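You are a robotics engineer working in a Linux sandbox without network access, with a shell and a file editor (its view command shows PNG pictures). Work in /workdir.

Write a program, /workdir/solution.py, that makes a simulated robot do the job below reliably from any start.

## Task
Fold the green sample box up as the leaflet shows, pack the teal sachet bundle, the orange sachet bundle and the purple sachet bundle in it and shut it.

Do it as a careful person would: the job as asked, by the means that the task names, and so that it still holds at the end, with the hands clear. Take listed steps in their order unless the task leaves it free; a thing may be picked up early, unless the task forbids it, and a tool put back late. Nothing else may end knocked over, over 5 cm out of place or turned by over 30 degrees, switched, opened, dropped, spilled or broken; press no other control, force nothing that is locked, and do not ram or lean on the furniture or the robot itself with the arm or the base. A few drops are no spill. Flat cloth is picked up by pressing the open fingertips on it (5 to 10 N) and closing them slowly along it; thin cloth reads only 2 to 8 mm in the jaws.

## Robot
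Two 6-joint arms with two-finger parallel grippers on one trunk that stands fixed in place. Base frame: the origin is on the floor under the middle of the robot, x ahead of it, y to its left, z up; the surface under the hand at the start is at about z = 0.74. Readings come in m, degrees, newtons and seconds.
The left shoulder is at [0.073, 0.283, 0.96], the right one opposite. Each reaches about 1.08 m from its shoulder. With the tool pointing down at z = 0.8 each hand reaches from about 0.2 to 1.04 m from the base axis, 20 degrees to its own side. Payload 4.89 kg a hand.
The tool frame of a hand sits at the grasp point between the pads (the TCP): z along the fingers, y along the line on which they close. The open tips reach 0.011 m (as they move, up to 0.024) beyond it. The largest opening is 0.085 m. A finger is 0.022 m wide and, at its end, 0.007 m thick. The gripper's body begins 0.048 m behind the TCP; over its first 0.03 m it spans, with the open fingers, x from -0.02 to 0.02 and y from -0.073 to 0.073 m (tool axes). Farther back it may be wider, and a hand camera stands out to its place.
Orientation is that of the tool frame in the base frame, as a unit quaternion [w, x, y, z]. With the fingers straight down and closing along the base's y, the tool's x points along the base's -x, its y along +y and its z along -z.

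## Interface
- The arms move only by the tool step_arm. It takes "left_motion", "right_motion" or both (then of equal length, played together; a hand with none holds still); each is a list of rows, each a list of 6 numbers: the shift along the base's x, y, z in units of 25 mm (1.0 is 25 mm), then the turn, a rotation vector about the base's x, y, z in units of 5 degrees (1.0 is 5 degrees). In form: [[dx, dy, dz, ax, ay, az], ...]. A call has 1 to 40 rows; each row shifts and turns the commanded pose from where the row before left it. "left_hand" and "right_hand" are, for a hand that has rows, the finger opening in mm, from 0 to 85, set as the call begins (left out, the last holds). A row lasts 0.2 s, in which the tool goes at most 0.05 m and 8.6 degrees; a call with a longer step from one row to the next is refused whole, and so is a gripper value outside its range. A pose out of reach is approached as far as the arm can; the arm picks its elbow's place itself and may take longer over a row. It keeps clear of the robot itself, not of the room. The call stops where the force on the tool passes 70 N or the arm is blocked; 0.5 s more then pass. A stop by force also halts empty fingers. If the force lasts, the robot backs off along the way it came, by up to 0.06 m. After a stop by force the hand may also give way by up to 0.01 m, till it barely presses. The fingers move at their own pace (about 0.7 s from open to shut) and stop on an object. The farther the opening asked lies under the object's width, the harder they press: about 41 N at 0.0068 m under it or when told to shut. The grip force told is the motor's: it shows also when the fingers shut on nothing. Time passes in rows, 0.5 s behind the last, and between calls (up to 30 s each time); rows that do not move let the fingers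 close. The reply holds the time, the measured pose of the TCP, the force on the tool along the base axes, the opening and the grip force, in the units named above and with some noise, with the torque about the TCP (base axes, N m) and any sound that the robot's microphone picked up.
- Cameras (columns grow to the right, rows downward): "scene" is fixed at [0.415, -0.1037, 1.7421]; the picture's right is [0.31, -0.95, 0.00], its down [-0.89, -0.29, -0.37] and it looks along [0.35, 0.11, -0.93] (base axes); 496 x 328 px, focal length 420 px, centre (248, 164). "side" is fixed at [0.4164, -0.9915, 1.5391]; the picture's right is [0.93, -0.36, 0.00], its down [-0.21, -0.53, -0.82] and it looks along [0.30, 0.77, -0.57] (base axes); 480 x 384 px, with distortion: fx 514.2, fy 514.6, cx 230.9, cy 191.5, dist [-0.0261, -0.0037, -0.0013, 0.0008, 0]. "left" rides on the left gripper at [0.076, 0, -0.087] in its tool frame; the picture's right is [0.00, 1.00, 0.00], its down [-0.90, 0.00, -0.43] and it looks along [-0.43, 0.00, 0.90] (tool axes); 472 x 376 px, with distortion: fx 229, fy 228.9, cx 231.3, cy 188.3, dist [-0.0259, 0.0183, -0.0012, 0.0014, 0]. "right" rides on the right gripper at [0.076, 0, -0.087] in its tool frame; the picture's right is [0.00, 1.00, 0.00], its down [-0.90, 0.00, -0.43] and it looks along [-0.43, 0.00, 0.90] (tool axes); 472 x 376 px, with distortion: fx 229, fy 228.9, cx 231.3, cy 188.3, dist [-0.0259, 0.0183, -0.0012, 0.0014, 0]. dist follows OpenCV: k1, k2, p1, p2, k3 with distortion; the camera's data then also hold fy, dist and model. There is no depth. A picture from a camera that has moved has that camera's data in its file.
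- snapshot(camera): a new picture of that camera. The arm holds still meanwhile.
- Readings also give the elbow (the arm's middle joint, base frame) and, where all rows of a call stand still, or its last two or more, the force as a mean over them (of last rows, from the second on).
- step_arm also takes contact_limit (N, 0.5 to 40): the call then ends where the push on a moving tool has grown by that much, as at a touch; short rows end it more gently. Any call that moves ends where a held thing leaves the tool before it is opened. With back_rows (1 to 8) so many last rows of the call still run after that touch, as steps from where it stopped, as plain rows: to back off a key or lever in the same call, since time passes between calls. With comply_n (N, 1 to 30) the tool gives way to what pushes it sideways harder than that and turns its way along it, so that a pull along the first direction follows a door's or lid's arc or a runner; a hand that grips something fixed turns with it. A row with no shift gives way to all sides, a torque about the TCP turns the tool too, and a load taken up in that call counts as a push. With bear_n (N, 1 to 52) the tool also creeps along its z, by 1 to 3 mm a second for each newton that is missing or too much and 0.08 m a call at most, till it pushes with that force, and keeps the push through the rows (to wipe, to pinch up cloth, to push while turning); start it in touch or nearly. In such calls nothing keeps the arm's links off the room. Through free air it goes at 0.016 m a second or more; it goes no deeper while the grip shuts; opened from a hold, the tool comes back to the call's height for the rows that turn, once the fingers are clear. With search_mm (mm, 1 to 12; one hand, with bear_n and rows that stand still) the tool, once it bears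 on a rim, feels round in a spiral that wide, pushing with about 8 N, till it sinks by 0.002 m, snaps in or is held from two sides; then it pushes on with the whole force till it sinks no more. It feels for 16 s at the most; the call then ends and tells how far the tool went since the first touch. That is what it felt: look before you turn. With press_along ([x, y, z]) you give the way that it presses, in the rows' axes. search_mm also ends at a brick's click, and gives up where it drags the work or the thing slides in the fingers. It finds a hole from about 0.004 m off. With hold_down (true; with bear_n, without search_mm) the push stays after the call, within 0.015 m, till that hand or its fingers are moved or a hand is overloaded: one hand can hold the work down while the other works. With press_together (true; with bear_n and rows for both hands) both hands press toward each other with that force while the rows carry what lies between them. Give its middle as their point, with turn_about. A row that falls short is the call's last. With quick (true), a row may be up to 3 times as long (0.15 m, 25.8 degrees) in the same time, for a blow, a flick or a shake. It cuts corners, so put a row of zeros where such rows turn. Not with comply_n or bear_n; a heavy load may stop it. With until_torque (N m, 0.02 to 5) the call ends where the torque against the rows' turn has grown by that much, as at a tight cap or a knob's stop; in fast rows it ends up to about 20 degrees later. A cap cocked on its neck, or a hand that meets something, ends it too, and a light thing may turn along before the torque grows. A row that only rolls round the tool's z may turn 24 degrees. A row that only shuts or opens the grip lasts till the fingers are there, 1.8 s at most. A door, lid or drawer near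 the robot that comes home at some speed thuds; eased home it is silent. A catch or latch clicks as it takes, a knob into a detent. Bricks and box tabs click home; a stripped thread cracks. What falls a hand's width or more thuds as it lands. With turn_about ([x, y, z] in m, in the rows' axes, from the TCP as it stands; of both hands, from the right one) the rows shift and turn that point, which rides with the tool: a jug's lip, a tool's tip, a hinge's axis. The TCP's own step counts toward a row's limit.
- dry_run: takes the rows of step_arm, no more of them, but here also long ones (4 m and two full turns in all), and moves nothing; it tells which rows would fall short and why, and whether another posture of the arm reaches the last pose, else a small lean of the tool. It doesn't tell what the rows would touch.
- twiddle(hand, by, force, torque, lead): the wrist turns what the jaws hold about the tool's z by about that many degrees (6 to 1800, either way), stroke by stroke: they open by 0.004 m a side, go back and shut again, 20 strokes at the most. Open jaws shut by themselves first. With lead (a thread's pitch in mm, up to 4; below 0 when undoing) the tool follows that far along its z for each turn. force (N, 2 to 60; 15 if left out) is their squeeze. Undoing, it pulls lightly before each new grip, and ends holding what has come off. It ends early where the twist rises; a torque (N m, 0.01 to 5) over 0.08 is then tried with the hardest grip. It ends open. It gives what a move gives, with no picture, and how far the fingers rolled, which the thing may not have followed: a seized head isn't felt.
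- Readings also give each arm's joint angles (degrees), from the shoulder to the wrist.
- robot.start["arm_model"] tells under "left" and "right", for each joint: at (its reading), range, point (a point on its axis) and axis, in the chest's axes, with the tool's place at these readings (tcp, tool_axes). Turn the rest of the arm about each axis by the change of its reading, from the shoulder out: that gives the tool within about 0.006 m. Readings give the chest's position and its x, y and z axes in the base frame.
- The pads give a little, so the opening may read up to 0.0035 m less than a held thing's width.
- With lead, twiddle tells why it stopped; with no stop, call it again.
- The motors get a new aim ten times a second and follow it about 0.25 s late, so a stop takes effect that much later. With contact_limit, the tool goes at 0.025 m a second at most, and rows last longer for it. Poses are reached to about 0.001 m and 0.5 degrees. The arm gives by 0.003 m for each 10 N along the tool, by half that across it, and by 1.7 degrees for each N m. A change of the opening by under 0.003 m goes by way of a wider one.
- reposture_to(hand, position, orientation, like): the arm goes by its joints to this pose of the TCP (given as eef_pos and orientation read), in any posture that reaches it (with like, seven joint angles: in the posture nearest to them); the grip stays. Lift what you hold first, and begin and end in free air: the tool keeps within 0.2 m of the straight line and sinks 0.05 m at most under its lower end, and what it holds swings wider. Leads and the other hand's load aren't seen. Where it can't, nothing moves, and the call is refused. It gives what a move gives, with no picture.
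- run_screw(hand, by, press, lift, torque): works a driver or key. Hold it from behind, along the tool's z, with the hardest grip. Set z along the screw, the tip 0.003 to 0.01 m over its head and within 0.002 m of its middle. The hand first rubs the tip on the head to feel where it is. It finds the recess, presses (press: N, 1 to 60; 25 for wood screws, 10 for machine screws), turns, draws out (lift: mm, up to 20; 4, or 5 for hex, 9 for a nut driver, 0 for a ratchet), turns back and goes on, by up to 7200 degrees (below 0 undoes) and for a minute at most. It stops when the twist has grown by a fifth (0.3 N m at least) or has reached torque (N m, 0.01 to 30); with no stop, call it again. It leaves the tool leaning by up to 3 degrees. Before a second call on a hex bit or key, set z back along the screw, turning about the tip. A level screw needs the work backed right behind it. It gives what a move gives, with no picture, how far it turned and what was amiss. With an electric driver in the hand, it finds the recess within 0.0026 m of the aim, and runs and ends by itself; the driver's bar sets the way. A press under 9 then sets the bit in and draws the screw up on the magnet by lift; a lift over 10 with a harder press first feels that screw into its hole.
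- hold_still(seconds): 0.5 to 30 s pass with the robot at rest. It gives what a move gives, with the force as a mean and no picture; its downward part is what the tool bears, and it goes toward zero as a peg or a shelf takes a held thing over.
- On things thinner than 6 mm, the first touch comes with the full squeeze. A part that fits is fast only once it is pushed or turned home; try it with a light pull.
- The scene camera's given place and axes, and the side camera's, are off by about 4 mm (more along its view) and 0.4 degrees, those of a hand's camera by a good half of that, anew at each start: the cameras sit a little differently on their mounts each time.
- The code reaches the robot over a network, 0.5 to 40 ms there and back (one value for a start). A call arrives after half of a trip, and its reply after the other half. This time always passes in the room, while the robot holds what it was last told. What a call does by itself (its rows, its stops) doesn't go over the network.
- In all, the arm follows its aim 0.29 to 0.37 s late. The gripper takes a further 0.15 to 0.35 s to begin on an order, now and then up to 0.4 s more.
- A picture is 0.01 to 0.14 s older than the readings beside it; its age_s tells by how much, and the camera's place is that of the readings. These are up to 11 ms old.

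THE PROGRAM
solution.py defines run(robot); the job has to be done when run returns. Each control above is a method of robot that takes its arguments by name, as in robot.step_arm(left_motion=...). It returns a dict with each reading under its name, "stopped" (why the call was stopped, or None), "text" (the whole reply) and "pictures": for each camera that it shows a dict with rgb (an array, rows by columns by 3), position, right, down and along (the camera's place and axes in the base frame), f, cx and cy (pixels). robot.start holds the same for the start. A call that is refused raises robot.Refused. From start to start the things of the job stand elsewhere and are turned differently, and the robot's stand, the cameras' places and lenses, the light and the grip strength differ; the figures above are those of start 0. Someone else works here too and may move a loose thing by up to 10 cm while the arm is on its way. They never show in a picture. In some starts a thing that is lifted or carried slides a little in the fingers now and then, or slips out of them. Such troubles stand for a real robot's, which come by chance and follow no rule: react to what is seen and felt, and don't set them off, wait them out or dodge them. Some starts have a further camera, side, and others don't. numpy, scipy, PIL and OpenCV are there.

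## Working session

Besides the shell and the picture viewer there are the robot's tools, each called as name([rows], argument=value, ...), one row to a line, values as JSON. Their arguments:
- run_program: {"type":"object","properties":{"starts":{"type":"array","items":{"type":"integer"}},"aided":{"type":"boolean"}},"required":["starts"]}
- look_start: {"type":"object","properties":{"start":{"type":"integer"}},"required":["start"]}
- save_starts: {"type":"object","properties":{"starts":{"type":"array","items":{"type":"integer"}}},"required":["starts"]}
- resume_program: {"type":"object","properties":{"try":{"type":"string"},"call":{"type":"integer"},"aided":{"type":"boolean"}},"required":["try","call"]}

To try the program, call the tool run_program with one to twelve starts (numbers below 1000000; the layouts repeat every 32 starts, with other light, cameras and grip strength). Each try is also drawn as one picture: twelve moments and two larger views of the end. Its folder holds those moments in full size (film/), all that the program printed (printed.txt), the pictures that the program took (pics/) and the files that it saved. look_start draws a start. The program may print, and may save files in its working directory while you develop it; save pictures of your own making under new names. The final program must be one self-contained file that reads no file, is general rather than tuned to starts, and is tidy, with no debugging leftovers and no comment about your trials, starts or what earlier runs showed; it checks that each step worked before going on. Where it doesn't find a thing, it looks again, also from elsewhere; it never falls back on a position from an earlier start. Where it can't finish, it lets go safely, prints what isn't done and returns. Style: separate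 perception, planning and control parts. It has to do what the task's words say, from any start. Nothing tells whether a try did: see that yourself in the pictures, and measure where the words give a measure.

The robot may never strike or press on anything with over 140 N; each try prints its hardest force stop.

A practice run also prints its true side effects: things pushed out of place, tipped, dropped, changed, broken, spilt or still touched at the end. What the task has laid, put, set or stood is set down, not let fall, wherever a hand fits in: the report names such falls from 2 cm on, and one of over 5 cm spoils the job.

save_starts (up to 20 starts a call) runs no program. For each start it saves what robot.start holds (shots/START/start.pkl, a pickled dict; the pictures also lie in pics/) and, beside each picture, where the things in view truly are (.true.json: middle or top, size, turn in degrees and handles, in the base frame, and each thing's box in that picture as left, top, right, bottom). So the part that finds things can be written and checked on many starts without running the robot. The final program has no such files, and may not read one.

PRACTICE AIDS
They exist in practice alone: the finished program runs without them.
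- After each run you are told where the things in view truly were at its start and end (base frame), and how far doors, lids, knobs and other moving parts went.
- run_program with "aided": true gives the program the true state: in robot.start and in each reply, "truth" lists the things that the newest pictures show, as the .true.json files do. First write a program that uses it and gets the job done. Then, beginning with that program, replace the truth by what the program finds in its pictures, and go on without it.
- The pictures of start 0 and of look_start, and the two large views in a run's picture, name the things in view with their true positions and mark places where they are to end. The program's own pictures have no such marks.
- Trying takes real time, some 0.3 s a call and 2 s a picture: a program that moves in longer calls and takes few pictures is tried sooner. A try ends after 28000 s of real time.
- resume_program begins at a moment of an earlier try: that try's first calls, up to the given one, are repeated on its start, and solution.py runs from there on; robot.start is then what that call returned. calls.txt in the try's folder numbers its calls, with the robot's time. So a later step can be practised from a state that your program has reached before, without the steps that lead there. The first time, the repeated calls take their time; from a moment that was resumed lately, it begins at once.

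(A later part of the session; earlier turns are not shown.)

```bash
cd /workdir; head -62 runs/038_start2/printed.txt | cut -c1-180 | grep -v "pinched\|inspect\|lifted\|set down\|gripped"
```

```text
#16 11S SURVEY [808.5 -41.3] 143.7 err[-0.4  0.9] -0.0 ov0.96  cpu24
   edge 626.0 {'teal': (array([781., 311.]), array([3., 2.])), 'orange': (array([907., 241.]), array([2., 0.])), 'purple': (array([ 871., -306.]), array([-3., -2.]))}
#31 51S LOOK [808.5 -41.2] 143.7 err[-0.5  1. ] -0.0 ov0.96  cpu27
#37 63s caged d[-0.1  0.9 -0.5] yaw0 t0  FL [-0.1  1.2  0.2] FR [-0.8 -0.1  0.8] sp102
#38 68s slid d[-7.1 -1.1 -0.5] yaw-2 t0 ro=-3 FL [-0.6 -0.1  0.7] FR [0.4 1.3 2.6] sp84
#44 73S LOOK [729.4 -13.4] 177.4 err[0.1 0.9] -0.2 ov0.96  cpu31
#50 83s caged d[-3.6  1.4  0.5] yaw1 t0  FL [0.7 0.6 0.3] FR [ 0.  -0.1  1.4] sp68
#51 84s slid d[-3.6  0.4  0.5] yaw-0 t0  FL [0.1 0.4 0.3] FR [0.9 1.9 2.8] sp74
#57 89S LOOK [731.5 -12.5] 179.9 err[0.5 0.8] -0.1 ov0.96  cpu33
#63 100s caged d[-1.5  1.5  0.5] yaw0 t0  FL [ 0.1 -0.4  0.6] FR [-1.5  0.9  2.6] sp58
#64 101s slid d[-3.   3.   0.5] yaw1 t0  FL [ 0.3 -0.3 -0.4] FR [0.3 0.7 1.4] sp59
#70 106S LOOK [725.4  42.6] -179.3 err[0.4 0.8] -0.1 ov0.94  cpu35
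#77 120s caged d[0.5 0.6 0.5] yaw0 t0  FL [-1.7 -1.5  2.9] FR [ 0.5 -0.9  0.2] sp33
   #78 STOP stopped in row 9 (right hand): the force on the tool passed its limit at 70 N (the reading
slide: stopped in row 9 (right hand): the force on the tool passed its limit at 70 N (the readings are from after the stop); the commanded pose is now the measured one
#85 132S LOOK [713.   35.9] -161.3 err[0.6 0.8] 0.2 ov0.95  cpu38
#92 146s caged d[0.3 0.9 0.5] yaw0 t0  FL [-0.6 -0.9  0.1] FR [ 0.3 -0.2  0.5] sp34
   #93 STOP stopped in row 7 (right hand): the force on the tool passed its limit at 70 N (the reading
slide: stopped in row 7 (right hand): the force on the tool passed its limit at 70 N (the readings are from after the stop); the commanded pose is now the measured one
#100 158S LOOK [703.8  24.6] -150.2 err[0.3 0.5] 0.1 ov0.95  cpu40
#107 171s caged d[0.1 0.6 0.5] yaw0 t0  FL [-0.6 -0.8  0. ] FR [2.1 0.3 2.5] sp34
#108 176s slid d[-1.  -2.   0.5] yaw-1 t0  FL [-0.1  1.1  0.3] FR [-0.1 -0.4  0.3] sp34
#114 181S LOOK [691.3 -34.3] -91.1 err[ 0.4 -0.2] 0.1 ov0.96  cpu42
#123 209s front bent d[ 0.6  1.7 -0.5] yaw0 t0 front=137 lfe=-5 rfe=-5 FL [-1.9 -3.5 33.7] FR [-0.1 -6.5  1.9] sp25
#129 219S LOOK [693.6 -34.9] -90.6 err[ 0.6 -0.3] -0.1 ov0.96 front=80/79 cpu44
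#143 248s held d[-2.9  0.3 -0.5] yaw3 t0 front=72 back=11 lid=8 FL [-3.3 -4.2 24.9] FR [ 0.9  0.3 -1.4] sp148
#150 262S LOOK [694.7 -31.6] -88.4 err[ 0.7 -0.7] -0.0 ov0.96 front=73/72? back=33/32? cpu45
#158 285s back bent d[ 0.3 -0.7  0.5] yaw0 t0 front=72 lid=7 FL [ 1.9 -4.6 34.3] FR [-0.4  0.8  0.7] sp51
   #161 STOP stopped in row 3 (left hand): the held thing left the tool; the commanded pose is now the 
#166 298S LOOK [694.4 -31.7] -88.4 err[ 0.3 -0.4] 0.0 ov0.95 front=73/72? back=76/75? cpu46
#175 323s right front ear d[ 1.3  0.6 -0.5] yaw0 t0 front=73 back=75 rfe=135 FL [-3.7 -7.7 35.2] FR [0.5 0.3 0. ] sp122
#179 339s right back ear d[ 1.3  0.6 -0.5] yaw-1 t0 front=73 back=72 rfe=78 rbe=136 FL [-2.5 -5.6 34.6] FR [ 0.7 -0.1  0.3] sp245
#186 348S LOOK [696.1 -32. ] -88.5 err[ 0.6 -0.7] -0.5 ov0.94 front=74/73? back=72/71? rfe=81/78 rbe=81/79 cpu48
#195 373s left front ear d[ 1.  -0.1 -0.5] yaw-0 t0 front=67 back=71 lfe=134 rfe=77 rbe=79 FL [-0.5  0.6 -0. ] FR [ 1.2 -6.3 33.6] sp166
#199 388s left back ear d[-0.  -0.1 -0.5] yaw-0 t0 front=67 back=68 lfe=77 lbe=133 rfe=77 rbe=79 FL [-0.5 -0.4  0. ] FR [ 2.2 -4.5 33.2] sp243
#206 399S LOOK [696.7 -31.8] -88.6 err[ 0.5 -0.4] -0.1 ov0.94 front=69/67? back=68/67? lfe=79/77 lbe=79/77 rfe=82/77 rbe=82/79 cpu51
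#215 418s under d[-2.8 -0.6 63.5] yaw1 t2 front=57 back=67 lfe=77 lbe=77 rfe=77 rbe=79 FL [-0.7 -0.1 -1.3] FR [ 0.2  0.4 -0.3] sp278
#219 431s top bent d[-6.8 -0.5 -0.5] yaw2 t0 front=88 back=66 lfe=77 lbe=77 rfe=106 rbe=104 ro=91 rt=74 ri=8 FL [-6.9 -0.5  1.6] FR [ 6.7 -0.9 14.6] sp214
#227 443S LOOK [696.6 -28.3] -88.4 err[ 0.6 -1. ] 0.4 ov0.94 front=80/79? back=67/66? lfe=79/77 lbe=77/77 rfe=82/78 rbe=83/79 ro=50/50 rt=41/39 cpu54
#235 465s held d[0.8 2.4 0.5] yaw-1 t0 front=79 back=92 lfe=73 lbe=76 rt=39 FL [-0.8 -2.2  8.7] FR [-0.1  0.  -0. ] sp185
#243 475s over d[-5.1  5.5 -0.5] yaw-3 t0 lfe=72 lbe=77 rfe=87 rbe=87 ro=83 rt=58 ri=6 FL [ 0.3 -0.  -0.4] FR [-0.  -0.6  0.7] sp240
#244 477s straddle d[-9.2  3.7 -0.5] yaw-3 t0 lfe=72 lbe=77 rfe=92 rbe=94 ro=88 rt=70 ri=43 FL [-0.2 -0.9 -0.1] FR [0.8 0.1 3.9] sp239
#246 480s down d[-0.3  1.4 -0.5] yaw-1 t0 lfe=72 lbe=74 rfe=90 rbe=90 ro=89 rt=58 ri=100 FL [-0.4  0.2 -0.5] FR [ 1.3 -0.3  6.1] sp220
#247 482s squeezed 9.2 d[-1.3  1.4  0.5] yaw-1 t0 lfe=72 lbe=75 rfe=90 rbe=90 ro=90 rt=58 ri=121 FL [-0.8 -0.9  0.2] FR [ 0.3 -0.   2.9] sp222
#252 491s seated d[-3.3  0.5  4.5] yaw0 t3 lfe=66 lbe=62 rfe=90 rbe=90 ro=90 rt=58 ri=121 FL [-0.1  0.2  0.6] FR [ 0.4 -1.6  5.4] sp215
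#259 499S LOOK [665.1 -44.7] -75.1 err[ 0.2 -1.2] 0.1 ov0.95 front=80/79? back=71/92? lfe=79/34 lbe=75/59 rfe=83/78 rbe=84/79 ro=51/52 rt=90/38 ri=87/72 cpu59
   !!!! NET ['left front ear', 'right top']
#270 516S LOOK [708.6 -34.4] -89.7 err[ 0.5 -0.1] -0.3 ov0.95 front=81/79? back=70/70? lfe=33/34 lbe=59/59 rfe=78/78 rbe=79/79 ro=50/49 rt=37/38 ri=72/72 cpu60
#279 535s under d[ 4.6 -2.6 54.5] yaw-0 t14 front=56 back=70 lfe=34 lbe=59 rfe=78 rbe=78 ro=49 rt=38 ri=72 FL [-0.4 -0.5 -1.6] FR [0.1 0.5 0.3] sp239
#283 548s top bent d[ 3.6 -0.6  0.5] yaw-0 t0 front=88 back=68 lfe=34 lbe=59 rfe=86 rbe=89 ro=60 rt=29 ri=86 FL [ 1.6  0.4 -0. ] FR [-4.3  0.6 17.6] sp203
#291 560S LOOK [708.5 -37.6] -89.7 err[0.2 0. ] -0.3 ov0.95 front=81/79? back=71/71? lfe=33/34 lbe=58/59 rfe=78/78 rbe=78/64 ro=39/40 rt=90/41 ri=6/72 cpu65
   !!!! NET ['right inner', 'right top']
```

```bash
cd /workdir; cat runs/028_start22/printed.txt | cut -c1-170 | grep -v STOP; cat runs/028_start22/solution.py | tail -12; grep -h "top bent" runs/02[1-7]*/printed.txt | cut -c1-170
```

```text
#8 199s under d[-5.9 -1.  54.5] yaw1 t13 front=56 back=70 lfe=81 lbe=78 rfe=79 rbe=79 FL [-2.3 -1.1 -1. ] FR [2.4 0.6 0.8]
#13 212s top bent d[-2.8  2.  -0.5] yaw1 t0 front=88 back=69 lfe=81 lbe=78 rfe=95 rbe=103 ro=91 rt=69 ri=26 FL [-5.3  0.3  4.8] FR [ 4.  -1.  10.5]
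#22 233s held d[ 0.1 -0.3 -0.5] yaw0 t0 front=79? back=69? lfe=80 lbe=77 rfe=88 rbe=86? ro=44 rt=37 ri=12 FL [-1.3 -1.  12. ] FR [0.1 0.1 0.1]
#30 241s over d[ 0.1 -0.3 -0.5] yaw0 t0 front=79? back=69? lfe=80 lbe=77 rfe=89 rbe=89 ro=88 rt=46 ri=15 FL [1.4 0.3 4.6] FR [0.  1.6 1.5]
#32 244s straddle d[ 0.1 -0.3 -0.5] yaw0 t0 front=79? back=69? lfe=79 lbe=76 rfe=90 rbe=90 ro=90 rt=85 ri=22 FL [0.2 0.4 4.9] FR [-0.4  0.1  2.6]
#35 248s down d[ 0.1 -0.3 -0.5] yaw0 t0 front=79? back=69? lfe=78 lbe=75 rfe=89 rbe=89 ro=89 rt=98 ri=57 FL [-1.1  0.3  3.3] FR [1.1 0.5 3.3]
#37 250s squeezed d[ 3.1 -0.3 -0.5] yaw0 t0 front=79? back=69? lfe=74 lbe=71 rfe=89 rbe=89 ro=89 rt=74 ri=98 FL [-1.  -0.7  6.2] FR [2.2 0.4 4.8]
#38 252s down d[ 3.1 -0.3 -0.5] yaw0 t0 front=79? back=69? lfe=74 lbe=71 rfe=90 rbe=90 ro=90 rt=78 ri=77 FL [-1.2  0.4  6.1] FR [ 3.9 -0.1  3.7]
#40 253s squeezed d[ 0.1  0.7 -0.5] yaw0 t0 front=79? back=69? lfe=77 lbe=74 rfe=90 rbe=90 ro=90 rt=71 ri=109 FL [-1.1 -0.1  5.8] FR [ 1.1 -0.4  2.5]
   TEXT heard: click
#45 261s seated d[ 0.1  0.7 -0.5] yaw0 t0 front=79? back=69? lfe=76 lbe=73 rfe=90 rbe=90 ro=90 rt=89 ri=90 FL [-0.5  1.4  2.1] FR [ 0.9 -4.3 17.4]
#48 266s side done d[ 0.1 -0.3 -0.5] yaw0 t0 front=84? back=84? lfe=75 lbe=72 rfe=89 rbe=89 ro=89 rt=89 ri=90 FL [0.3 0.3 0.2] FR [0.1 0.8 0.4]
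#55 278s under d[ 8.1 -0.7 73.5] yaw-1 t10 front=84 back=84 lfe=75 lbe=72? lt=12 li=12 rfe=89 rbe=89 ro=89 rt=89 ri=90 FL [-7.3  1.8  1.2] FR [ 6.8 -1.1 -2.9]
#60 291s top bent d[0.2 1.4 0.5] yaw0 t0 front=88 back=84? lfe=90 lbe=90 lo=90 lt=89 li=8 rfe=89 rbe=89? ro=89 rt=89 ri=91 FL [-1.6  0.   4. ] FR [2.6 0.2 2.9]
#61 294s held d[0.2 1.4 0.5] yaw0 t0 front=88 back=84? lfe=83 lbe=79 lo=43 lt=49 rfe=89 rbe=89 ro=89 rt=89 ri=91 FL [0.2 0.4 0.1] FR [ 0.7 -0.   3.7]
#64 299s over d[0.1 0.4 0.5] yaw0 t0 front=88 back=84? lfe=89 lbe=89 lo=88 lt=55 rfe=89 rbe=89? ro=89 rt=89 ri=91 FL [-1.   0.3  1.6] FR [ 0.9 -0.7  1.6]
#66 301s straddle d[-0.9  0.5  0.5] yaw0 t0 front=88 back=84? lfe=90 lbe=90 lo=90 lt=91 li=14 rfe=89 rbe=89? ro=89 rt=89 ri=91 FL [-0.6 -0.7  2.9] FR [-0.6  0.4  2.8]
#68 304s down d[-0.9  0.5  0.5] yaw0 t0 front=88 back=84? lfe=90 lbe=90 lo=90 lt=92 li=65 rfe=89 rbe=89? ro=89 rt=89 ri=91 FL [ 0.8 -0.3  2.5] FR [-2.  -0.8  2.8]
#70 306s squeezed d[0.1 0.4 0.5] yaw0 t0 front=88 back=84? lfe=90 lbe=90 lo=90 lt=70 li=110 rfe=89 rbe=89? ro=89 rt=89 ri=91 FL [-1.4  0.5  2.9] FR [ 2.9 -0.9  2.2]
   TEXT heard: click
#75 313s seated d[-0.9  0.5  0.5] yaw0 t0 front=88 back=84? lfe=90 lbe=90 lo=90 lt=91 li=88 rfe=89 rbe=89? ro=89 rt=89 ri=91 FL [-0.1 -5.4 16.8] FR [-0.9  1.3 -0.4]
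#79 320s side done d[-0.9  0.5 -0.5] yaw0 t0 front=88? back=84? lfe=89 lbe=89 lo=89 lt=91 li=88 rfe=89 rbe=89? ro=89 rt=89 ri=91 FL [ 0.8  0.3 -0.3] FR [ 1.4 -1.  -0.7]
#80 320s end d[-0.3  0.  -0.5] yaw-0 t0 front=88? back=84? lfe=89 lbe=89 lo=89 lt=91 li=88 rfe=89 rbe=89? ro=89 rt=89 ri=91 FL [ 0.8  0.3 -0.3] FR [ 1.4 -1.  -0.7]
import sys; sys.path.insert(0,"/workdir/dev")
from real import *
globals().update({k:v for k,v in vars(S).items() if not k.startswith('__')})
def run(robot):
    r,j=setup(robot); r.snapshot(camera='side'); j.look(); r.ang['front']=78; j.box.angles['front']=78
    j.shoot=('top bent','over','straddle','squeezed','side done'); j.cams=('right',)
    j.fold_side('right',True); j.look(); j.cams=('left',)
    j.fold_side('left',False); j.look(); j.mark('end')
```

```bash
cd /workdir; for r in 021 022 023 024 025 026 027; do echo "== $r"; grep -v STOP runs/${r}_*/printed.txt | sed -E 's/ l[fb]e=[0-9-]+\??//g; s/ [a-z]+=[0-9-]+\?//g' | cut -c1-140 | head -9; done
```

```text
== 021
#10 199s under d[-4.9 -2.  40.5] yaw0 t9 front=57 back=70 rfe=79 rbe=79 ro=3 FL [-11.1  -2.4  -0.6] FR [10.7  2.6  0. ]
#11 200s down d[ 1.2  0.9 -0.5] yaw0 t0 front=88 back=69 rfe=79 rbe=79 ro=13 rt=9 ri=8 FL [-2.8 -0.1  4.4] FR [ 0.9  0.2 -0.1]
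#14 204s raised d[ 1.2  0.9 -0.5] yaw0 t0 front=88 back=69 rfe=88 rbe=86 ro=82 rt=6 ri=5 FL [-0.3 -1.1  5.9] FR [1.  0.1 0.1]
#18 208s over d[ 0.2  0.9 -0.5] yaw0 t0 front=88 back=69 rfe=90 rbe=93 ro=90 rt=39 ri=13 FL [-2.9 -1.2  4.5] FR [3.  1.4 1.8]
#21 210s straddle d[ 0.2  0.9 -0.5] yaw0 t0 front=88 back=69 rfe=90 rbe=100 ro=90 rt=64 ri=43 FL [-1.   0.1  4. ] FR [-0.2  0.3  3.8]
#22 212s c1 d[ 0.2  0.9 -0.5] yaw0 t0 front=88 back=69 rfe=90 rbe=95 ro=90 rt=53 ri=80 FL [-2.1  0.2  3.8] FR [-0.1  0.   3. ]
#25 213s c2 d[ 2.2  0.9 -0.5] yaw0 t0 front=88 back=69 rfe=89 rbe=89 ro=89 rt=46 ri=104 FL [ 1.3 -0.2  4.2] FR [ 3.3 -1.   9.3]
#26 214s closing d[ 2.2  0.9 -0.5] yaw0 t0 front=88 back=69 rfe=89 rbe=89 ro=89 rt=43 ri=112 FL [3.2 2.2 3.5] FR [-8.1 -2.5 13.4]
#29 216s squeezed d[ 2.2  0.9 -0.5] yaw0 t0 front=88 back=68 rfe=89 rbe=89 ro=89 rt=42 ri=113 FL [2.4 1.2 3.6] FR [-8.  -1.9 13.3]
== 022
#8 199s under d[-4.9 -2.  57.5] yaw0 t7 front=54 back=70 rfe=79 rbe=79 ro=-9 rt=17 ri=23 FL [-7.4 -2.7 -2.2] FR [6.8 2.9 0.8]
#15 213s pre-raised d[ 0.1 -0.3 -0.5] yaw0 t0 front=79 back=69 rfe=79 rbe=79 ro=39 rt=4 ri=10 FL [ 0.4  0.2 -0.8] FR [-0.4  0.3  0.4]
#19 216s on ears d[ 0.1 -0.3 -0.5] yaw0 t0 rfe=79 rbe=79 ro=39 rt=4 ri=10 FL [ 0.   0.6 -0.3] FR [ 0.6 -0.3 -0.9]
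[-109.6    1.4   56.9]
#20 218s w48 d[ 0.1 -0.3 -0.5] yaw0 t0 rfe=85 rbe=79 ro=36 rt=4 ri=10 FL [-0.6 -0.4  7.2] FR [ 0.   0.2 -0.2]
[-109.4    1.3   47.9]
#21 225s w38 d[ 0.1 -0.3  0.5] yaw0 t0 rfe=88 rbe=88 ro=35 rt=4 ri=10 FL [-0.5 -1.3 13.6] FR [ 0.  -0.1 -0. ]
[-109.2    2.    35.1]
#22 231s w28 d[ 0.1 -0.3  0.5] yaw0 t0 rfe=88 rbe=88 ro=35 rt=4 ri=9 FL [-1.3 -2.  14.2] FR [-0.2 -0.  -0.1]
== 023
#3 249s raised d[-0.3  0.3  0.5] yaw0 t0 rfe=89 rbe=89 ro=78 rt=8 ri=13 rw=-3 FL [-0.9 -2.7 28.9] FR [ 1.  -1.1  0.4]
#5 251s over d[-0.3  0.3 -0.5] yaw0 t0 rfe=90 rbe=90 ro=90 rt=23 ri=23 rw=-6 FL [-1.2 -1.8 27.9] FR [ 5.5 -1.2  8.5]
#8 256s top d[-0.3  0.3 -0.5] yaw0 t0 rfe=90 rbe=90 ro=90 rt=28 ri=22 rw=-6 FL [-1.3 -2.1 27.8] FR [ 6.1 -0.4  8.8]
#9 258s opened d[-0.3  0.3 -0.5] yaw0 t0 rfe=90 rbe=90 ro=90 rt=38 ri=28 rw=-5 FL [-1.1 -1.  27.3] FR [ 6.7 -1.2  3.2]
#11 260s straddle d[-0.3  0.3 -0.5] yaw0 t0 rfe=90 rbe=90 ro=90 rt=41 ri=34 rw=-4 FL [-2.3 -2.4 27.1] FR [8.4 2.3 9.3]
#12 262s c1 d[-0.3  0.3 -0.5] yaw0 t0 rfe=90 rbe=90 ro=90 rt=45 ri=38 rw=-4 FL [-1.5 -2.4 28.1] FR [5.7 2.5 7.4]
#13 263s c2 d[-0.3  0.3 -0.5] yaw0 t0 rfe=89 rbe=89 ro=89 rt=54 ri=39 FL [-2.1 -0.7 27.9] FR [3.3 1.5 1. ]
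#14 264s closing d[-0.3  0.3 -0.5] yaw0 t0 rfe=89 rbe=89 ro=88 rt=61 ri=34 FL [-2.2 -0.7 27.2] FR [ 4.1 -2.   6.4]
34.7
== 024
#3 248s raised d[-0.3  0.3  1.5] yaw0 t1 rfe=89 rbe=89 ro=72 rt=6 ri=11 FL [-2.  -4.  28.5] FR [ 1.1 -0.  -0.1]
#6 256s top d[-0.3  0.3 -0.5] yaw0 t0 rfe=90 rbe=90 ro=90 rt=68 ri=25 rw=-3 FL [-1.4  0.9 27. ] FR [ 5.1 -1.3 10.3]
#7 260s back d[-0.3  0.3  0.5] yaw0 t0 rfe=90 rbe=90 ro=90 rt=67 ri=18 rw=-3 FL [-2.6  0.9 28.9] FR [-0.6 -1.   0.3]
#10 263s over d[-0.3  0.3  0.5] yaw0 t0 rfe=90 rbe=90 ro=90 rt=64 ri=17 rw=-3 FL [-1.6 -0.4 26.2] FR [-0.2 -0.3  0.1]
#12 266s straddle d[-0.3  0.3 -0.5] yaw0 t0 rfe=90 rbe=90 ro=90 rt=68 ri=39 FL [-0.6 -1.7 28.4] FR [ 0.9 -1.   4.9]
#13 267s c1 d[-0.3  0.3 -0.5] yaw0 t0 rfe=90 rbe=90 ro=90 rt=70 ri=58 FL [-1.  -1.5 28.3] FR [ 5.6  0.  12.6]
#15 268s c2 d[-1.3  2.4 -0.5] yaw1 t0 rfe=89 rbe=89 ro=88 rt=76 ri=76 FL [-2.  -1.3 27.8] FR [15.1  1.2 17.7]
#16 270s closing d[-1.3  2.4 -0.5] yaw1 t0 rfe=89 rbe=89 ro=89 rt=74 ri=98 FL [-2.3 -1.6 28.2] FR [ 5.8  0.8 20. ]
12.4
== 025
#6 256s top d[-1.3  0.4 -0.5] yaw0 t0 rfe=90 rbe=90 ro=90 rt=68 ri=25 rw=-3 FL [-1.2  0.9 27. ] FR [ 5.  -1.6 10.9]
#10 263s over d[-1.3  0.4  1.5] yaw0 t1 rfe=90 rbe=90 ro=90 rt=64 ri=17 rw=-3 FL [-1.9 -1.3 27.9] FR [-0.5  0.3  0.6]
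lfe:94 lbe:94 rfe:94 rbe:93
0 [-109.6    2.3   36. ] [ 0.6  2.3 23.6] 11.0 lfe:94 lbe:94 rbe:93
1 [-109.6    2.2   36.1] [ 1.3  1.  19.8] 10.3 lfe:94 lbe:94 rbe:93
2 [-109.6    1.7   36.2] [ 1.9  1.6 16.3] 10.1 lfe:92 lbe:94 rbe:93
3 [-109.8    0.9   36.1] [ 0.1  1.  14.7] 10.1 lfe:92 lbe:94 rbe:93
4 [-109.9    0.6   36.3] [-0.4 -0.7  9.8] 10.1 lfe:92 lbe:94 rbe:93
5 [-110.1   -0.1   36.6] [0.3 0.3 6.4] 9.4 lfe:92 lbe:94 rbe:91
== 026
#4 282s at 21 0 d[ 0.3 -0.  -0.5] yaw-0 t0 rfe=89 ro=89 rt=98 ri=59 FL [0.  1.2 5.1] FR [-1.2 -0.6  1.8]
20.2 26.6
#6 284s squeezed d[ 0.3 -0.   0.5] yaw-0 t0 rfe=90 ro=90 rt=85 ri=79 FL [-0.8  1.1  4.5] FR [ 2.  -0.6  2.1]
#8 286s at 17 0 d[-0.7  0.  -0.5] yaw-0 t0 rfe=89 ro=88 rt=86 ri=74 FL [-1.4  0.8  5. ] FR [-0.8 -0.6  0.8]
9.1 26.9
#10 288s squeezed d[-5.7  0.1  0.5] yaw-0 t0 front=90 rfe=90 ro=90 rt=69 ri=111 FL [-0.9  0.3  5. ] FR [ 1.8 -0.5  2.8]
#11 291s side done d[-5.7  0.1 -0.5] yaw-0 t0 front=91 rfe=90 ro=90 rt=78 ri=101 FL [-0.6  0.8  5. ] FR [ 0.1 -0.1  0.3]
== 027
#6 298s before d[ 0.1  0.3 -0.5] yaw-0 t0 front=90 back=82 rfe=89 ro=90 rt=78 ri=101 FL [ 0.   0.  -0.2] FR [-0.1 -0.2  0.1]
[103.6   0.   59. ]
   TEXT heard: click
left_elbow: [0.2152, 0.4016, 1.3546]
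right_eef_pos: [0.6978, -0.098, 0.8218]
right_orientation: [0.0, -0.014, 1.0, -0.001]
right_force: [-3.1, 0.8, 19.3]
right_mean force: [-3.72, -0.86, 17.14]
right_still pressing with: 20
```

```bash
cd /workdir; ls; ls runs | tail -5; wc -l src/*.py dev/*.py; cat dev/build.py; cat dev/tail.py
```

```text
__pycache__
dev
exp.py
lib0.py
pics
runs
shots
solution.py
src
start0
037_start2
037_start22
038_start0
038_start12
038_start2
   180 src/a_geometry.py
   299 src/b_perception.py
   117 src/c_control.py
   317 src/d_planning.py
   110 src/e_bench.py
   275 src/f_folding.py
   122 src/g_packing.py
   121 src/h_job.py
    12 dev/build.py
     7 dev/crop.py
    39 dev/dummy.py
   219 dev/mock.py
    26 dev/pt.py
    14 dev/sheet.py
    19 dev/t1.py
    14 dev/t2.py
    25 dev/t3.py
    23 dev/t4.py
    14 dev/t5.py
    10 dev/t6.py
    68 dev/tail.py
    16 dev/vis.py
  2047 total
import glob,sys,re
FILES=sorted(glob.glob('/workdir/src/*.py'))
def source(): return '\n\n'.join(open(f).read() for f in FILES)
def module():
    import types; m=types.ModuleType('sol'); sys.modules['sol']=m
    for f in FILES+['/workdir/dev/tail.py']: exec(compile(open(f).read(),f,'exec'),m.__dict__)
    return m
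def final(): return ''.join(l for l in source().splitlines(True) if not re.match(r'\s*(self|bench)\.mark\(',l) and not l.rstrip().endswith('# dev'))
if __name__=='__main__':
    if len(sys.argv)>1: text=source()+'\n\n'+open('/workdir/dev/tail.py').read()+(sys.stdin.read() if sys.argv[1]=='-' else '')
    else: text=final()
    compile(text,'solution.py','exec'); open('/workdir/solution.py','w').write(text)
# ---- dev harness
import pickle,time,traceback
np.set_printoptions(precision=1,suppress=True,linewidth=220)
def ab(n): return ''.join(w[0] for w in n.split()) if ' ' in n else n
def key(n): return n[17:].replace('lid wing','wing').replace('wall top','top').replace(' wall','').replace('tuck flap','flap')
class Spy:
    def __init__(s,robot):
        s._r=robot; s.start=robot.start; s.Refused=robot.Refused; s.ang=dict.fromkeys(CREASES,0.); s.fresh=set(); s.things={}; s.n=0; s.shots=[]; s.kind=''; s.note(robot.start,'')
    def note(s,r,kind):
        s.last=r
        if not(kind==s.kind=='snapshot'): s.fresh=set(); s.seen={}
        s.kind=kind
        for t in r.get('truth',()):
            s.things[t['name']]=t; s.seen[t['name']]=t
            if 'now' in t: s.ang[key(t['name'])]=t['now']; s.fresh.add(key(t['name']))
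        if kind=='snapshot': s.shots=s.shots[-8:]+list(r['pictures'].items())
        for l in r.get('text','').split('\n'):
            if any(w in l.lower() for w in('short','heard')): print(f'   #{s.n} TEXT',l[:200])
        if r.get('stopped') and "as much as was asked" not in r["stopped"]: print(f'   #{s.n} STOP',r['stopped'][:90])
        return r
    def __getattr__(s,k):
        f=getattr(s._r,k)
        def g(*a,**kw): s.n+=1; return s.note(f(*a,**kw),k)
        return g
    def pose(s):
        b=s.things['green sample box']; A=[(0,0)]; B=[b['centre'][:2]]
        for t in s.seen.values():
            if 'now' in t and key(t['name']) in('front','back','left outer','right outer'): A.append(PANELS[key(t['name'])].pivot); B.append(t['pivot'][:2])
        A=np.array(A,float); B=np.array(B)*1000; yaw=b['yaw']
        if len(A)>2:
            a=A-A.mean(0); c=B-B.mean(0); y=np.degrees(np.arctan2((a[:,0]*c[:,1]-a[:,1]*c[:,0]).sum(),(a*c).sum())); yaw+=np.clip(wrap(y-yaw),-.5,.5)
        return lying(*(B-A@turn(Z_AXIS,yaw)[:2,:2].T).mean(0),740,yaw)
NET=True
def mark(j,tag,colour=None,pose=None):
    r=j.hands.robot; B=j.box.pose; head=f'#{r.n} {j.hands.reply["time"]:.0f}s {tag}'; aided='green sample box' in r.things
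    if tag in getattr(j,'shoot',()):
        for c in CAMERAS: r.snapshot(camera=c)
    if tag in('look','survey'):
        T=Box(r.pose(),dict(r.ang)) if aided else j.box; d=B.inverse()(T.pose.p)[:2]; dy=wrap(T.pose.yaw-B.yaw)
        P=[Picture(n,x,j.eyes.mounts[n]) for n,x in r.shots[-3:]]
        print(head.upper(),f'{B.p[:2]} {B.yaw:.1f} err{d} {dy:.1f} ov{overlap(P,j.box):.2f}',' '.join(f'{ab(k)}={j.box.angles[k]:.0f}/{v:.0f}'+('' if k in r.fresh else '?') for k,v in T.angles.items() if max(abs(v),j.box.angles[k])>4 and k not in j.locked),f'cpu{time.process_time():.0f}')
        if tag=='survey': print('   edge',j.table.edge,{c:(p.p[:2],(p.p[:2]-np.array(r.things[c+' sachet bundle']['centre'][:2])*1000) if aided else 0) for c,p in j.bundles.items()})
        tup=lambda p:(p.p,p.R)
        pickle.dump(dict(shots=r.shots[-3:],mounts={k:tup(m) for k,m in j.eyes.mounts.items()},box=(tup(B),j.box.angles),true=(tup(T.pose),T.angles,r.fresh),locked=j.locked,bundles={c:tup(p) for c,p in j.bundles.items()},table=vars(j.table),ask=getattr(j,'ask',None)),open(f'state_{r.n:03d}.pkl','wb'))
        if NET and aided:
            bad=[k for k in r.fresh if abs(T.angles[k]-j.box.angles[k])>18 and k not in j.locked]
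            if bad or np.abs(d).max()>6 or abs(dy)>3: print('   !!!! NET',bad); j.box=Box(T.pose,{k:T.angles[k] if k in r.fresh else j.box.angles[k] for k in CREASES})
        return
    if not aided: print(head,'FL',B.R.T@j.hands.force('left'),'FR',B.R.T@j.hands.force('right')); return
    if colour:
        t=r.things[colour+' sachet bundle']; c=np.array(t['centre'])*1000
        print(head,'true in box',B.inverse()(c),f"yaw{wrap(t['yaw']-B.yaw-90,180):.0f} t{t['tilt']}",f"err{(pose.p+(0,0,11)-c)} {wrap(pose.yaw-t['yaw'],180):.0f}" if pose else ''); return
    b=r.things['green sample box']; d=B.inverse()(np.array(b['centre'])*1000)-[0,0,1.5]
    print(head,f'd{d} yaw{wrap(b["yaw"]-B.yaw):.0f} t{b["tilt"]}',' '.join(f'{ab(k)}={v:.0f}' for k,v in r.ang.items() if abs(v)>2.5 and k in r.fresh and k not in j.locked),'FL',B.R.T@j.hands.force('left'),'FR',B.R.T@j.hands.force('right'),f"sp{getattr(j.hands,'spare',999):.0f}"); j.hands.spare=999
Bench.mark=mark
_look=Bench.look
def look_(j,expected=()):
    j.ask=((j.box.pose.p,j.box.pose.R),dict(j.box.angles),expected); _look(j,expected)
Bench.look=look_
def restore(robot,path,n=None):
    """bench as saved at a look"""
    d=pickle.load(open(path,'rb')); r=Spy(robot); r.n=n or int(path[-7:-4])
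    if 'left_eef_pos' not in r.start: r.start={**r.start,**robot.hold_still(seconds=.5)}; r.n+=1
    j=Bench(r); j.eyes.mounts={k:Pose(*m) for k,m in d['mounts'].items()}
    j.box=Box(Pose(*d['box'][0]),d['box'][1]); j.locked=d['locked']; j.bundles={c:Pose(*p) for c,p in d['bundles'].items()}
    j.table=Table.__new__(Table); vars(j.table).update(d['table']); return j
_run=run
def run(robot): _run(Spy(robot))
```

```bash
cd /workdir; cat src/a_geometry.py src/c_control.py
```

```text
"""Fold the green sample box, pack the three sachet bundles in it and shut it.

Lengths are in millimetres and angles in degrees; only Hands and Picture see the robot's own units.
The box frame has its origin on the table under the middle of the box's floor, X along the long
side, Y toward the lid and Z up.
"""
import re
from contextlib import suppress
from dataclasses import dataclass, field
from itertools import product

import cv2
import numpy as np
from scipy.optimize import least_squares
from scipy.spatial import cKDTree
from scipy.spatial.transform import Rotation

# ======================================================================================
# Geometry
# ======================================================================================

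X_AXIS, Y_AXIS, Z_AXIS = np.eye(3)
SIDE = {"left": -1, "right": 1}          # sign of X on that side of the box
OTHER = {"left": "right", "right": "left"}


def turn(axis, degrees):
    return cv2.Rodrigues(np.asarray(axis, float) * np.radians(degrees))[0]


def sin(degrees):
    return np.sin(np.radians(degrees))


def cos(degrees):
    return np.cos(np.radians(degrees))


def wrap(degrees, period=360.0):
    return (degrees + period / 2) % period - period / 2


def steps(first, last, size):
    """Evenly spaced values from first to last, at most size apart."""
    return np.linspace(first, last, int(np.ceil(abs(last - first) / size)) + 1)


class Pose:
    """A rigid placement: position p and rotation matrix R."""

    def __init__(self, p=(0, 0, 0), R=np.eye(3)):
        self.p, self.R = np.array(p, float), np.array(R, float)

    def __matmul__(self, other):
        return Pose(self.p + self.R @ other.p, self.R @ other.R)

    def __call__(self, points):
        return np.asarray(points, float) @ self.R.T + self.p

    def inverse(self):
        return Pose(-self.R.T @ self.p, self.R.T)

    def shifted(self, x=0.0, y=0.0, z=0.0):
        return Pose(self.p + (x, y, z), self.R)

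    def along(self, distance):
        """Moved along its own z: for a tool, the way that the fingers point."""
        return Pose(self.p + self.R[:, 2] * distance, self.R)

    @property
    def yaw(self):
        return np.degrees(np.arctan2(self.R[1, 0], self.R[0, 0]))


def lying(x, y, z, yaw):
    return Pose((x, y, z), turn(Z_AXIS, yaw))


def raised(points, z):
    return np.c_[points, np.full(len(points), z)]


def about(point, axis, degrees):
    """The motion that turns things about a line."""
    R = turn(axis, degrees)
    return Pose(np.asarray(point, float) - R @ point, R)


# ======================================================================================
# The things of the job
# ======================================================================================

TABLE_Z = 740.0
CARD = 3.0                                # thickness; the creases lie at half of it
HALF_WIDTH, HALF_DEPTH, WALL = 108.3, 51.5, 55.0
EAR_X, WING_X, LID_LENGTH = 105.0, 97.0, 99.6
COLOURS = ("teal", "orange", "purple")
BUNDLE = np.array([69.0, 52.0, 22.0])
CAMERA_PLACE = np.array([76.0, 0.0, -87.0])   # of a hand camera, in the tool frame


@dataclass
class Panel:
    parent: str
    pivot: tuple                          # a point of its crease on the flat blank
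    axis: tuple                           # folding up is positive about it
    outline: list                         # convex

    def rim(self, spacing):
        """Points along the outline on the flat blank, and the outward direction at each."""
        corners, points, outward = np.array(self.outline, float), [], []
        for first, last in zip(corners, np.roll(corners, -1, axis=0)):
            length = np.linalg.norm(last - first)
            count = max(1, round(length / spacing))
            normal = (last - first)[::-1] * (1, -1) / length
            points += [first + (last - first) * (k + 0.5) / count for k in range(count)]
            outward += [normal * np.sign(normal @ (first - corners.mean(axis=0)))] * count
        return np.array(points), np.array(outward)


def rectangle(x0, x1, y0, y1):
    return [(x0, y0), (x1, y0), (x1, y1), (x0, y1)]


def blank_panels():
    """The panels of the blank, each after its parent."""
    top = HALF_DEPTH + WALL
    panels = {
        "floor": Panel("", (0, 0), (1, 0), rectangle(-HALF_WIDTH, HALF_WIDTH, -HALF_DEPTH, HALF_DEPTH)),
        "front": Panel("floor", (0, -HALF_DEPTH), (-1, 0), rectangle(-EAR_X, EAR_X, -top, -HALF_DEPTH)),
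        "back": Panel("floor", (0, HALF_DEPTH), (1, 0), rectangle(-EAR_X, EAR_X, HALF_DEPTH, top)),
        "lid": Panel("back", (0, top), (1, 0), rectangle(-WING_X, WING_X, top, top + LID_LENGTH)),
        "flap": Panel("lid", (0, top + LID_LENGTH), (1, 0),
                      [(-93, 206.1), (93, 206.1), (93, 236), (87, 250), (73, 256), (-73, 256), (-87, 250), (-93, 236)]),
    }
    for side, s in SIDE.items():
        def add(name, parent, x, outline):
            panels[f"{side} {name}"] = Panel(parent, (s * x, 0), (0, -s), [(s * u, v) for u, v in outline])

        for wall, t in (("front", -1), ("back", 1)):
            add(f"{wall} ear", wall, EAR_X, [(105, t * 55), (152.5, t * 55), (152.5, t * 89.3), (127, t * 104), (105, t * 104)])
        add("outer", "floor", HALF_WIDTH, rectangle(HALF_WIDTH, 163.4, -52.5, 52.5))
        add("top", f"{side} outer", 163.4, rectangle(163.4, 170, -48.5, 48.5))
        add("inner", f"{side} top", 170, [(170, -48.5), (224, -46), (224, 46), (170, 48.5)])
        add("wing", "lid", WING_X, [(97, 109), (112, 114), (125, 126), (135, 139), (144, 152), (144, 185), (97, 200)])
    return panels


PANELS = blank_panels()
CREASES = [name for name in PANELS if name != "floor"]


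def side_creases(side):
    return [f"{side} {part}" for part in ("outer", "top", "inner")]


@dataclass
class Box:
    """Where the box is and how far each crease is folded."""
    pose: Pose
    angles: dict = field(default_factory=lambda: dict.fromkeys(CREASES, 0.0))

    def placements(self):
        """For each panel, the motion from its place on the flat blank to where it is now."""
        placed = {"floor": self.pose}
        for name in CREASES:
            panel = PANELS[name]
            placed[name] = placed[panel.parent] @ about((*panel.pivot, CARD / 2), (*panel.axis, 0), self.angles[name])
        return placed

    def with_angles(self, angles):
        return Box(self.pose, {**self.angles, **angles})


class Unfinished(Exception):
    """The job cannot be carried on; the text tells why."""


class Mishap(Exception):
    """A step went otherwise than planned and has to be looked at."""
# ======================================================================================
# Control
# ======================================================================================

ROW_UNITS = np.array([25, 25, 25, 5, 5, 5])


def leg(first, last):
    """The shift and the rotation vector that lead from one pose to another."""
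    return np.r_[last.p - first.p, Rotation.from_matrix(last.R @ first.R.T).as_rotvec(degrees=True)]


def pairwise(items):
    return zip(items, items[1:])


class Hands:
    """Leads the two tools along paths, which are lists of poses of the TCP in the base frame."""

    def __init__(self, robot):
        self.robot = robot
        self.reply = robot.start
        self.aim = {hand: self.pose(hand) for hand in SIDE}
        self.clicks = 0

    def pose(self, hand):
        w, x, y, z = self.reply[f"{hand}_orientation"]
        return Pose(np.array(self.reply[f"{hand}_eef_pos"]) * 1000, Rotation.from_quat([x, y, z, w]).as_matrix())

    def opening(self, hand):
        return self.reply[f"{hand}_opening"] * 1000

    def holds(self, hand):
        return self.opening(hand) > 0.7 and self.reply[f"{hand}_grasp_force"] > 15

    def force(self, hand):
        return np.array(self.reply.get(f"{hand}_mean force", self.reply[f"{hand}_force"]))

    def _call(self, rows, grips, **options):
        arguments = {f"{hand}_motion": np.asarray(motion, float).tolist() for hand, motion in rows.items()}
        arguments.update({f"{hand}_hand": float(width) for hand, width in grips.items()})
        self.reply = self.robot.step_arm(**arguments, **options)
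        self.clicks += "click" in str(self.reply.get("heard"))
        for hand in rows:
            if self.reply["stopped"] or np.linalg.norm(self.force(hand)) < 2.5:
                self.aim[hand] = self.pose(hand)
        stopped = self.reply["stopped"]
        if "out of reach" in self.reply["text"] or stopped and not re.search("as much as was asked|left the tool", stopped):
            self.aim.update({hand: self.pose(hand) for hand in rows})
            raise Mishap(stopped or "an arm fell short of its pose")
        return stopped

    def follow(self, paths, speed=40.0, swing=8.0, grips=None, carrying=False, **options):
        """Runs paths of equal length together, by at most speed mm and swing degrees a row.

        Returns why the robot stopped on the way, or None. The robot also stops when something
        leaves the fingers, which matters only while a hand is carrying.
        """
        marks = self._spread({hand: self.aim[hand] for hand in paths}, paths, speed, swing)
        self.spare = min(getattr(self, "spare", 999), *(spare_reach(hand, mark[hand]) for mark in marks for hand in paths))  # dev
        if any(spare_reach(hand, mark[hand]) < 0 for mark in marks for hand in paths):
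            raise Mishap("a pose is out of reach")
        while marks:
            batch, marks = marks[:40], marks[40:]
            rows = {hand: [leg(a, b) / ROW_UNITS for a, b in pairwise([self.aim[hand]] + [mark[hand] for mark in batch])]
                    for hand in paths}
            self.aim.update(batch[-1])
            stopped = self._call(rows, grips or {}, **options)
            if stopped and (carrying or "left the tool" not in stopped):
                return stopped
            if stopped:
                marks = batch[int(re.search(r"row (\d+)", stopped)[1]) - 1:] + marks
            if marks:
                marks = self._spread({hand: self.aim[hand] for hand in paths},
                                     {hand: [mark[hand] for mark in marks] for hand in paths}, speed, swing)
        return None

    @staticmethod
    def _spread(last, paths, speed, swing):
        """The poses of the hands at the end of each row."""
        marks = []
        for poses in zip(*paths.values()):
            legs = {hand: leg(last[hand], pose) for hand, pose in zip(paths, poses)}
            longest = max(max(np.linalg.norm(way[:3]) / speed, np.linalg.norm(way[3:]) / swing) for way in legs.values())
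            for part in np.linspace(0, 1, max(1, int(np.ceil(longest - 0.02))) + 1)[1:]:
                marks.append({hand: Pose(last[hand].p + part * way[:3], turn(way[3:], part) @ last[hand].R)
                              for hand, way in legs.items()})
            last = marks[-1]
        return marks

    def move(self, hand, *path, grip=None, **how):
        return self.follow({hand: list(path)}, grips=None if grip is None else {hand: grip}, **how)

    def travel(self, paths, **how):
        """Like follow, through free air: a wrist that has far to turn takes the way that its stops allow."""
        for hand, path in paths.items():
            first, last = self.aim[hand], path[0]
            if abs(wrist_roll(hand, first) - wrist_roll(hand, last)) > 135:
                self.move(hand, Pose((first.p + last.p) / 2, turn(Z_AXIS, -90) @ facing()), swing=8.5)
        return self.follow(paths, speed=48, swing=8.5, **how)

    def grip(self, hand, width, rows=4):
        self._call({hand: np.zeros((rows, 6))}, {hand: width})

    def touch_down(self, hand, pose, beyond=8.0, limit=3.0, **how):
        """Lowers the tool to a pose and a little beyond, till it meets something; returns how far over the pose it is."""
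        self.move(hand, pose.shifted(z=-beyond), speed=3.0, contact_limit=limit, **how)
        return self.pose(hand).p[2] - pose.p[2]

    def hold_down(self, hand, force, grip=None, rows=8):
        """Keeps the tool pushing straight down till that hand is moved again."""
        self._call({hand: np.zeros((rows, 6))}, {} if grip is None else {hand: grip},
                   bear_n=force, hold_down=True, press_along=[0, 0, -1])
        self.aim[hand] = self.pose(hand)

    def wait(self, seconds):
        self.reply = self.robot.hold_still(seconds=seconds)
```

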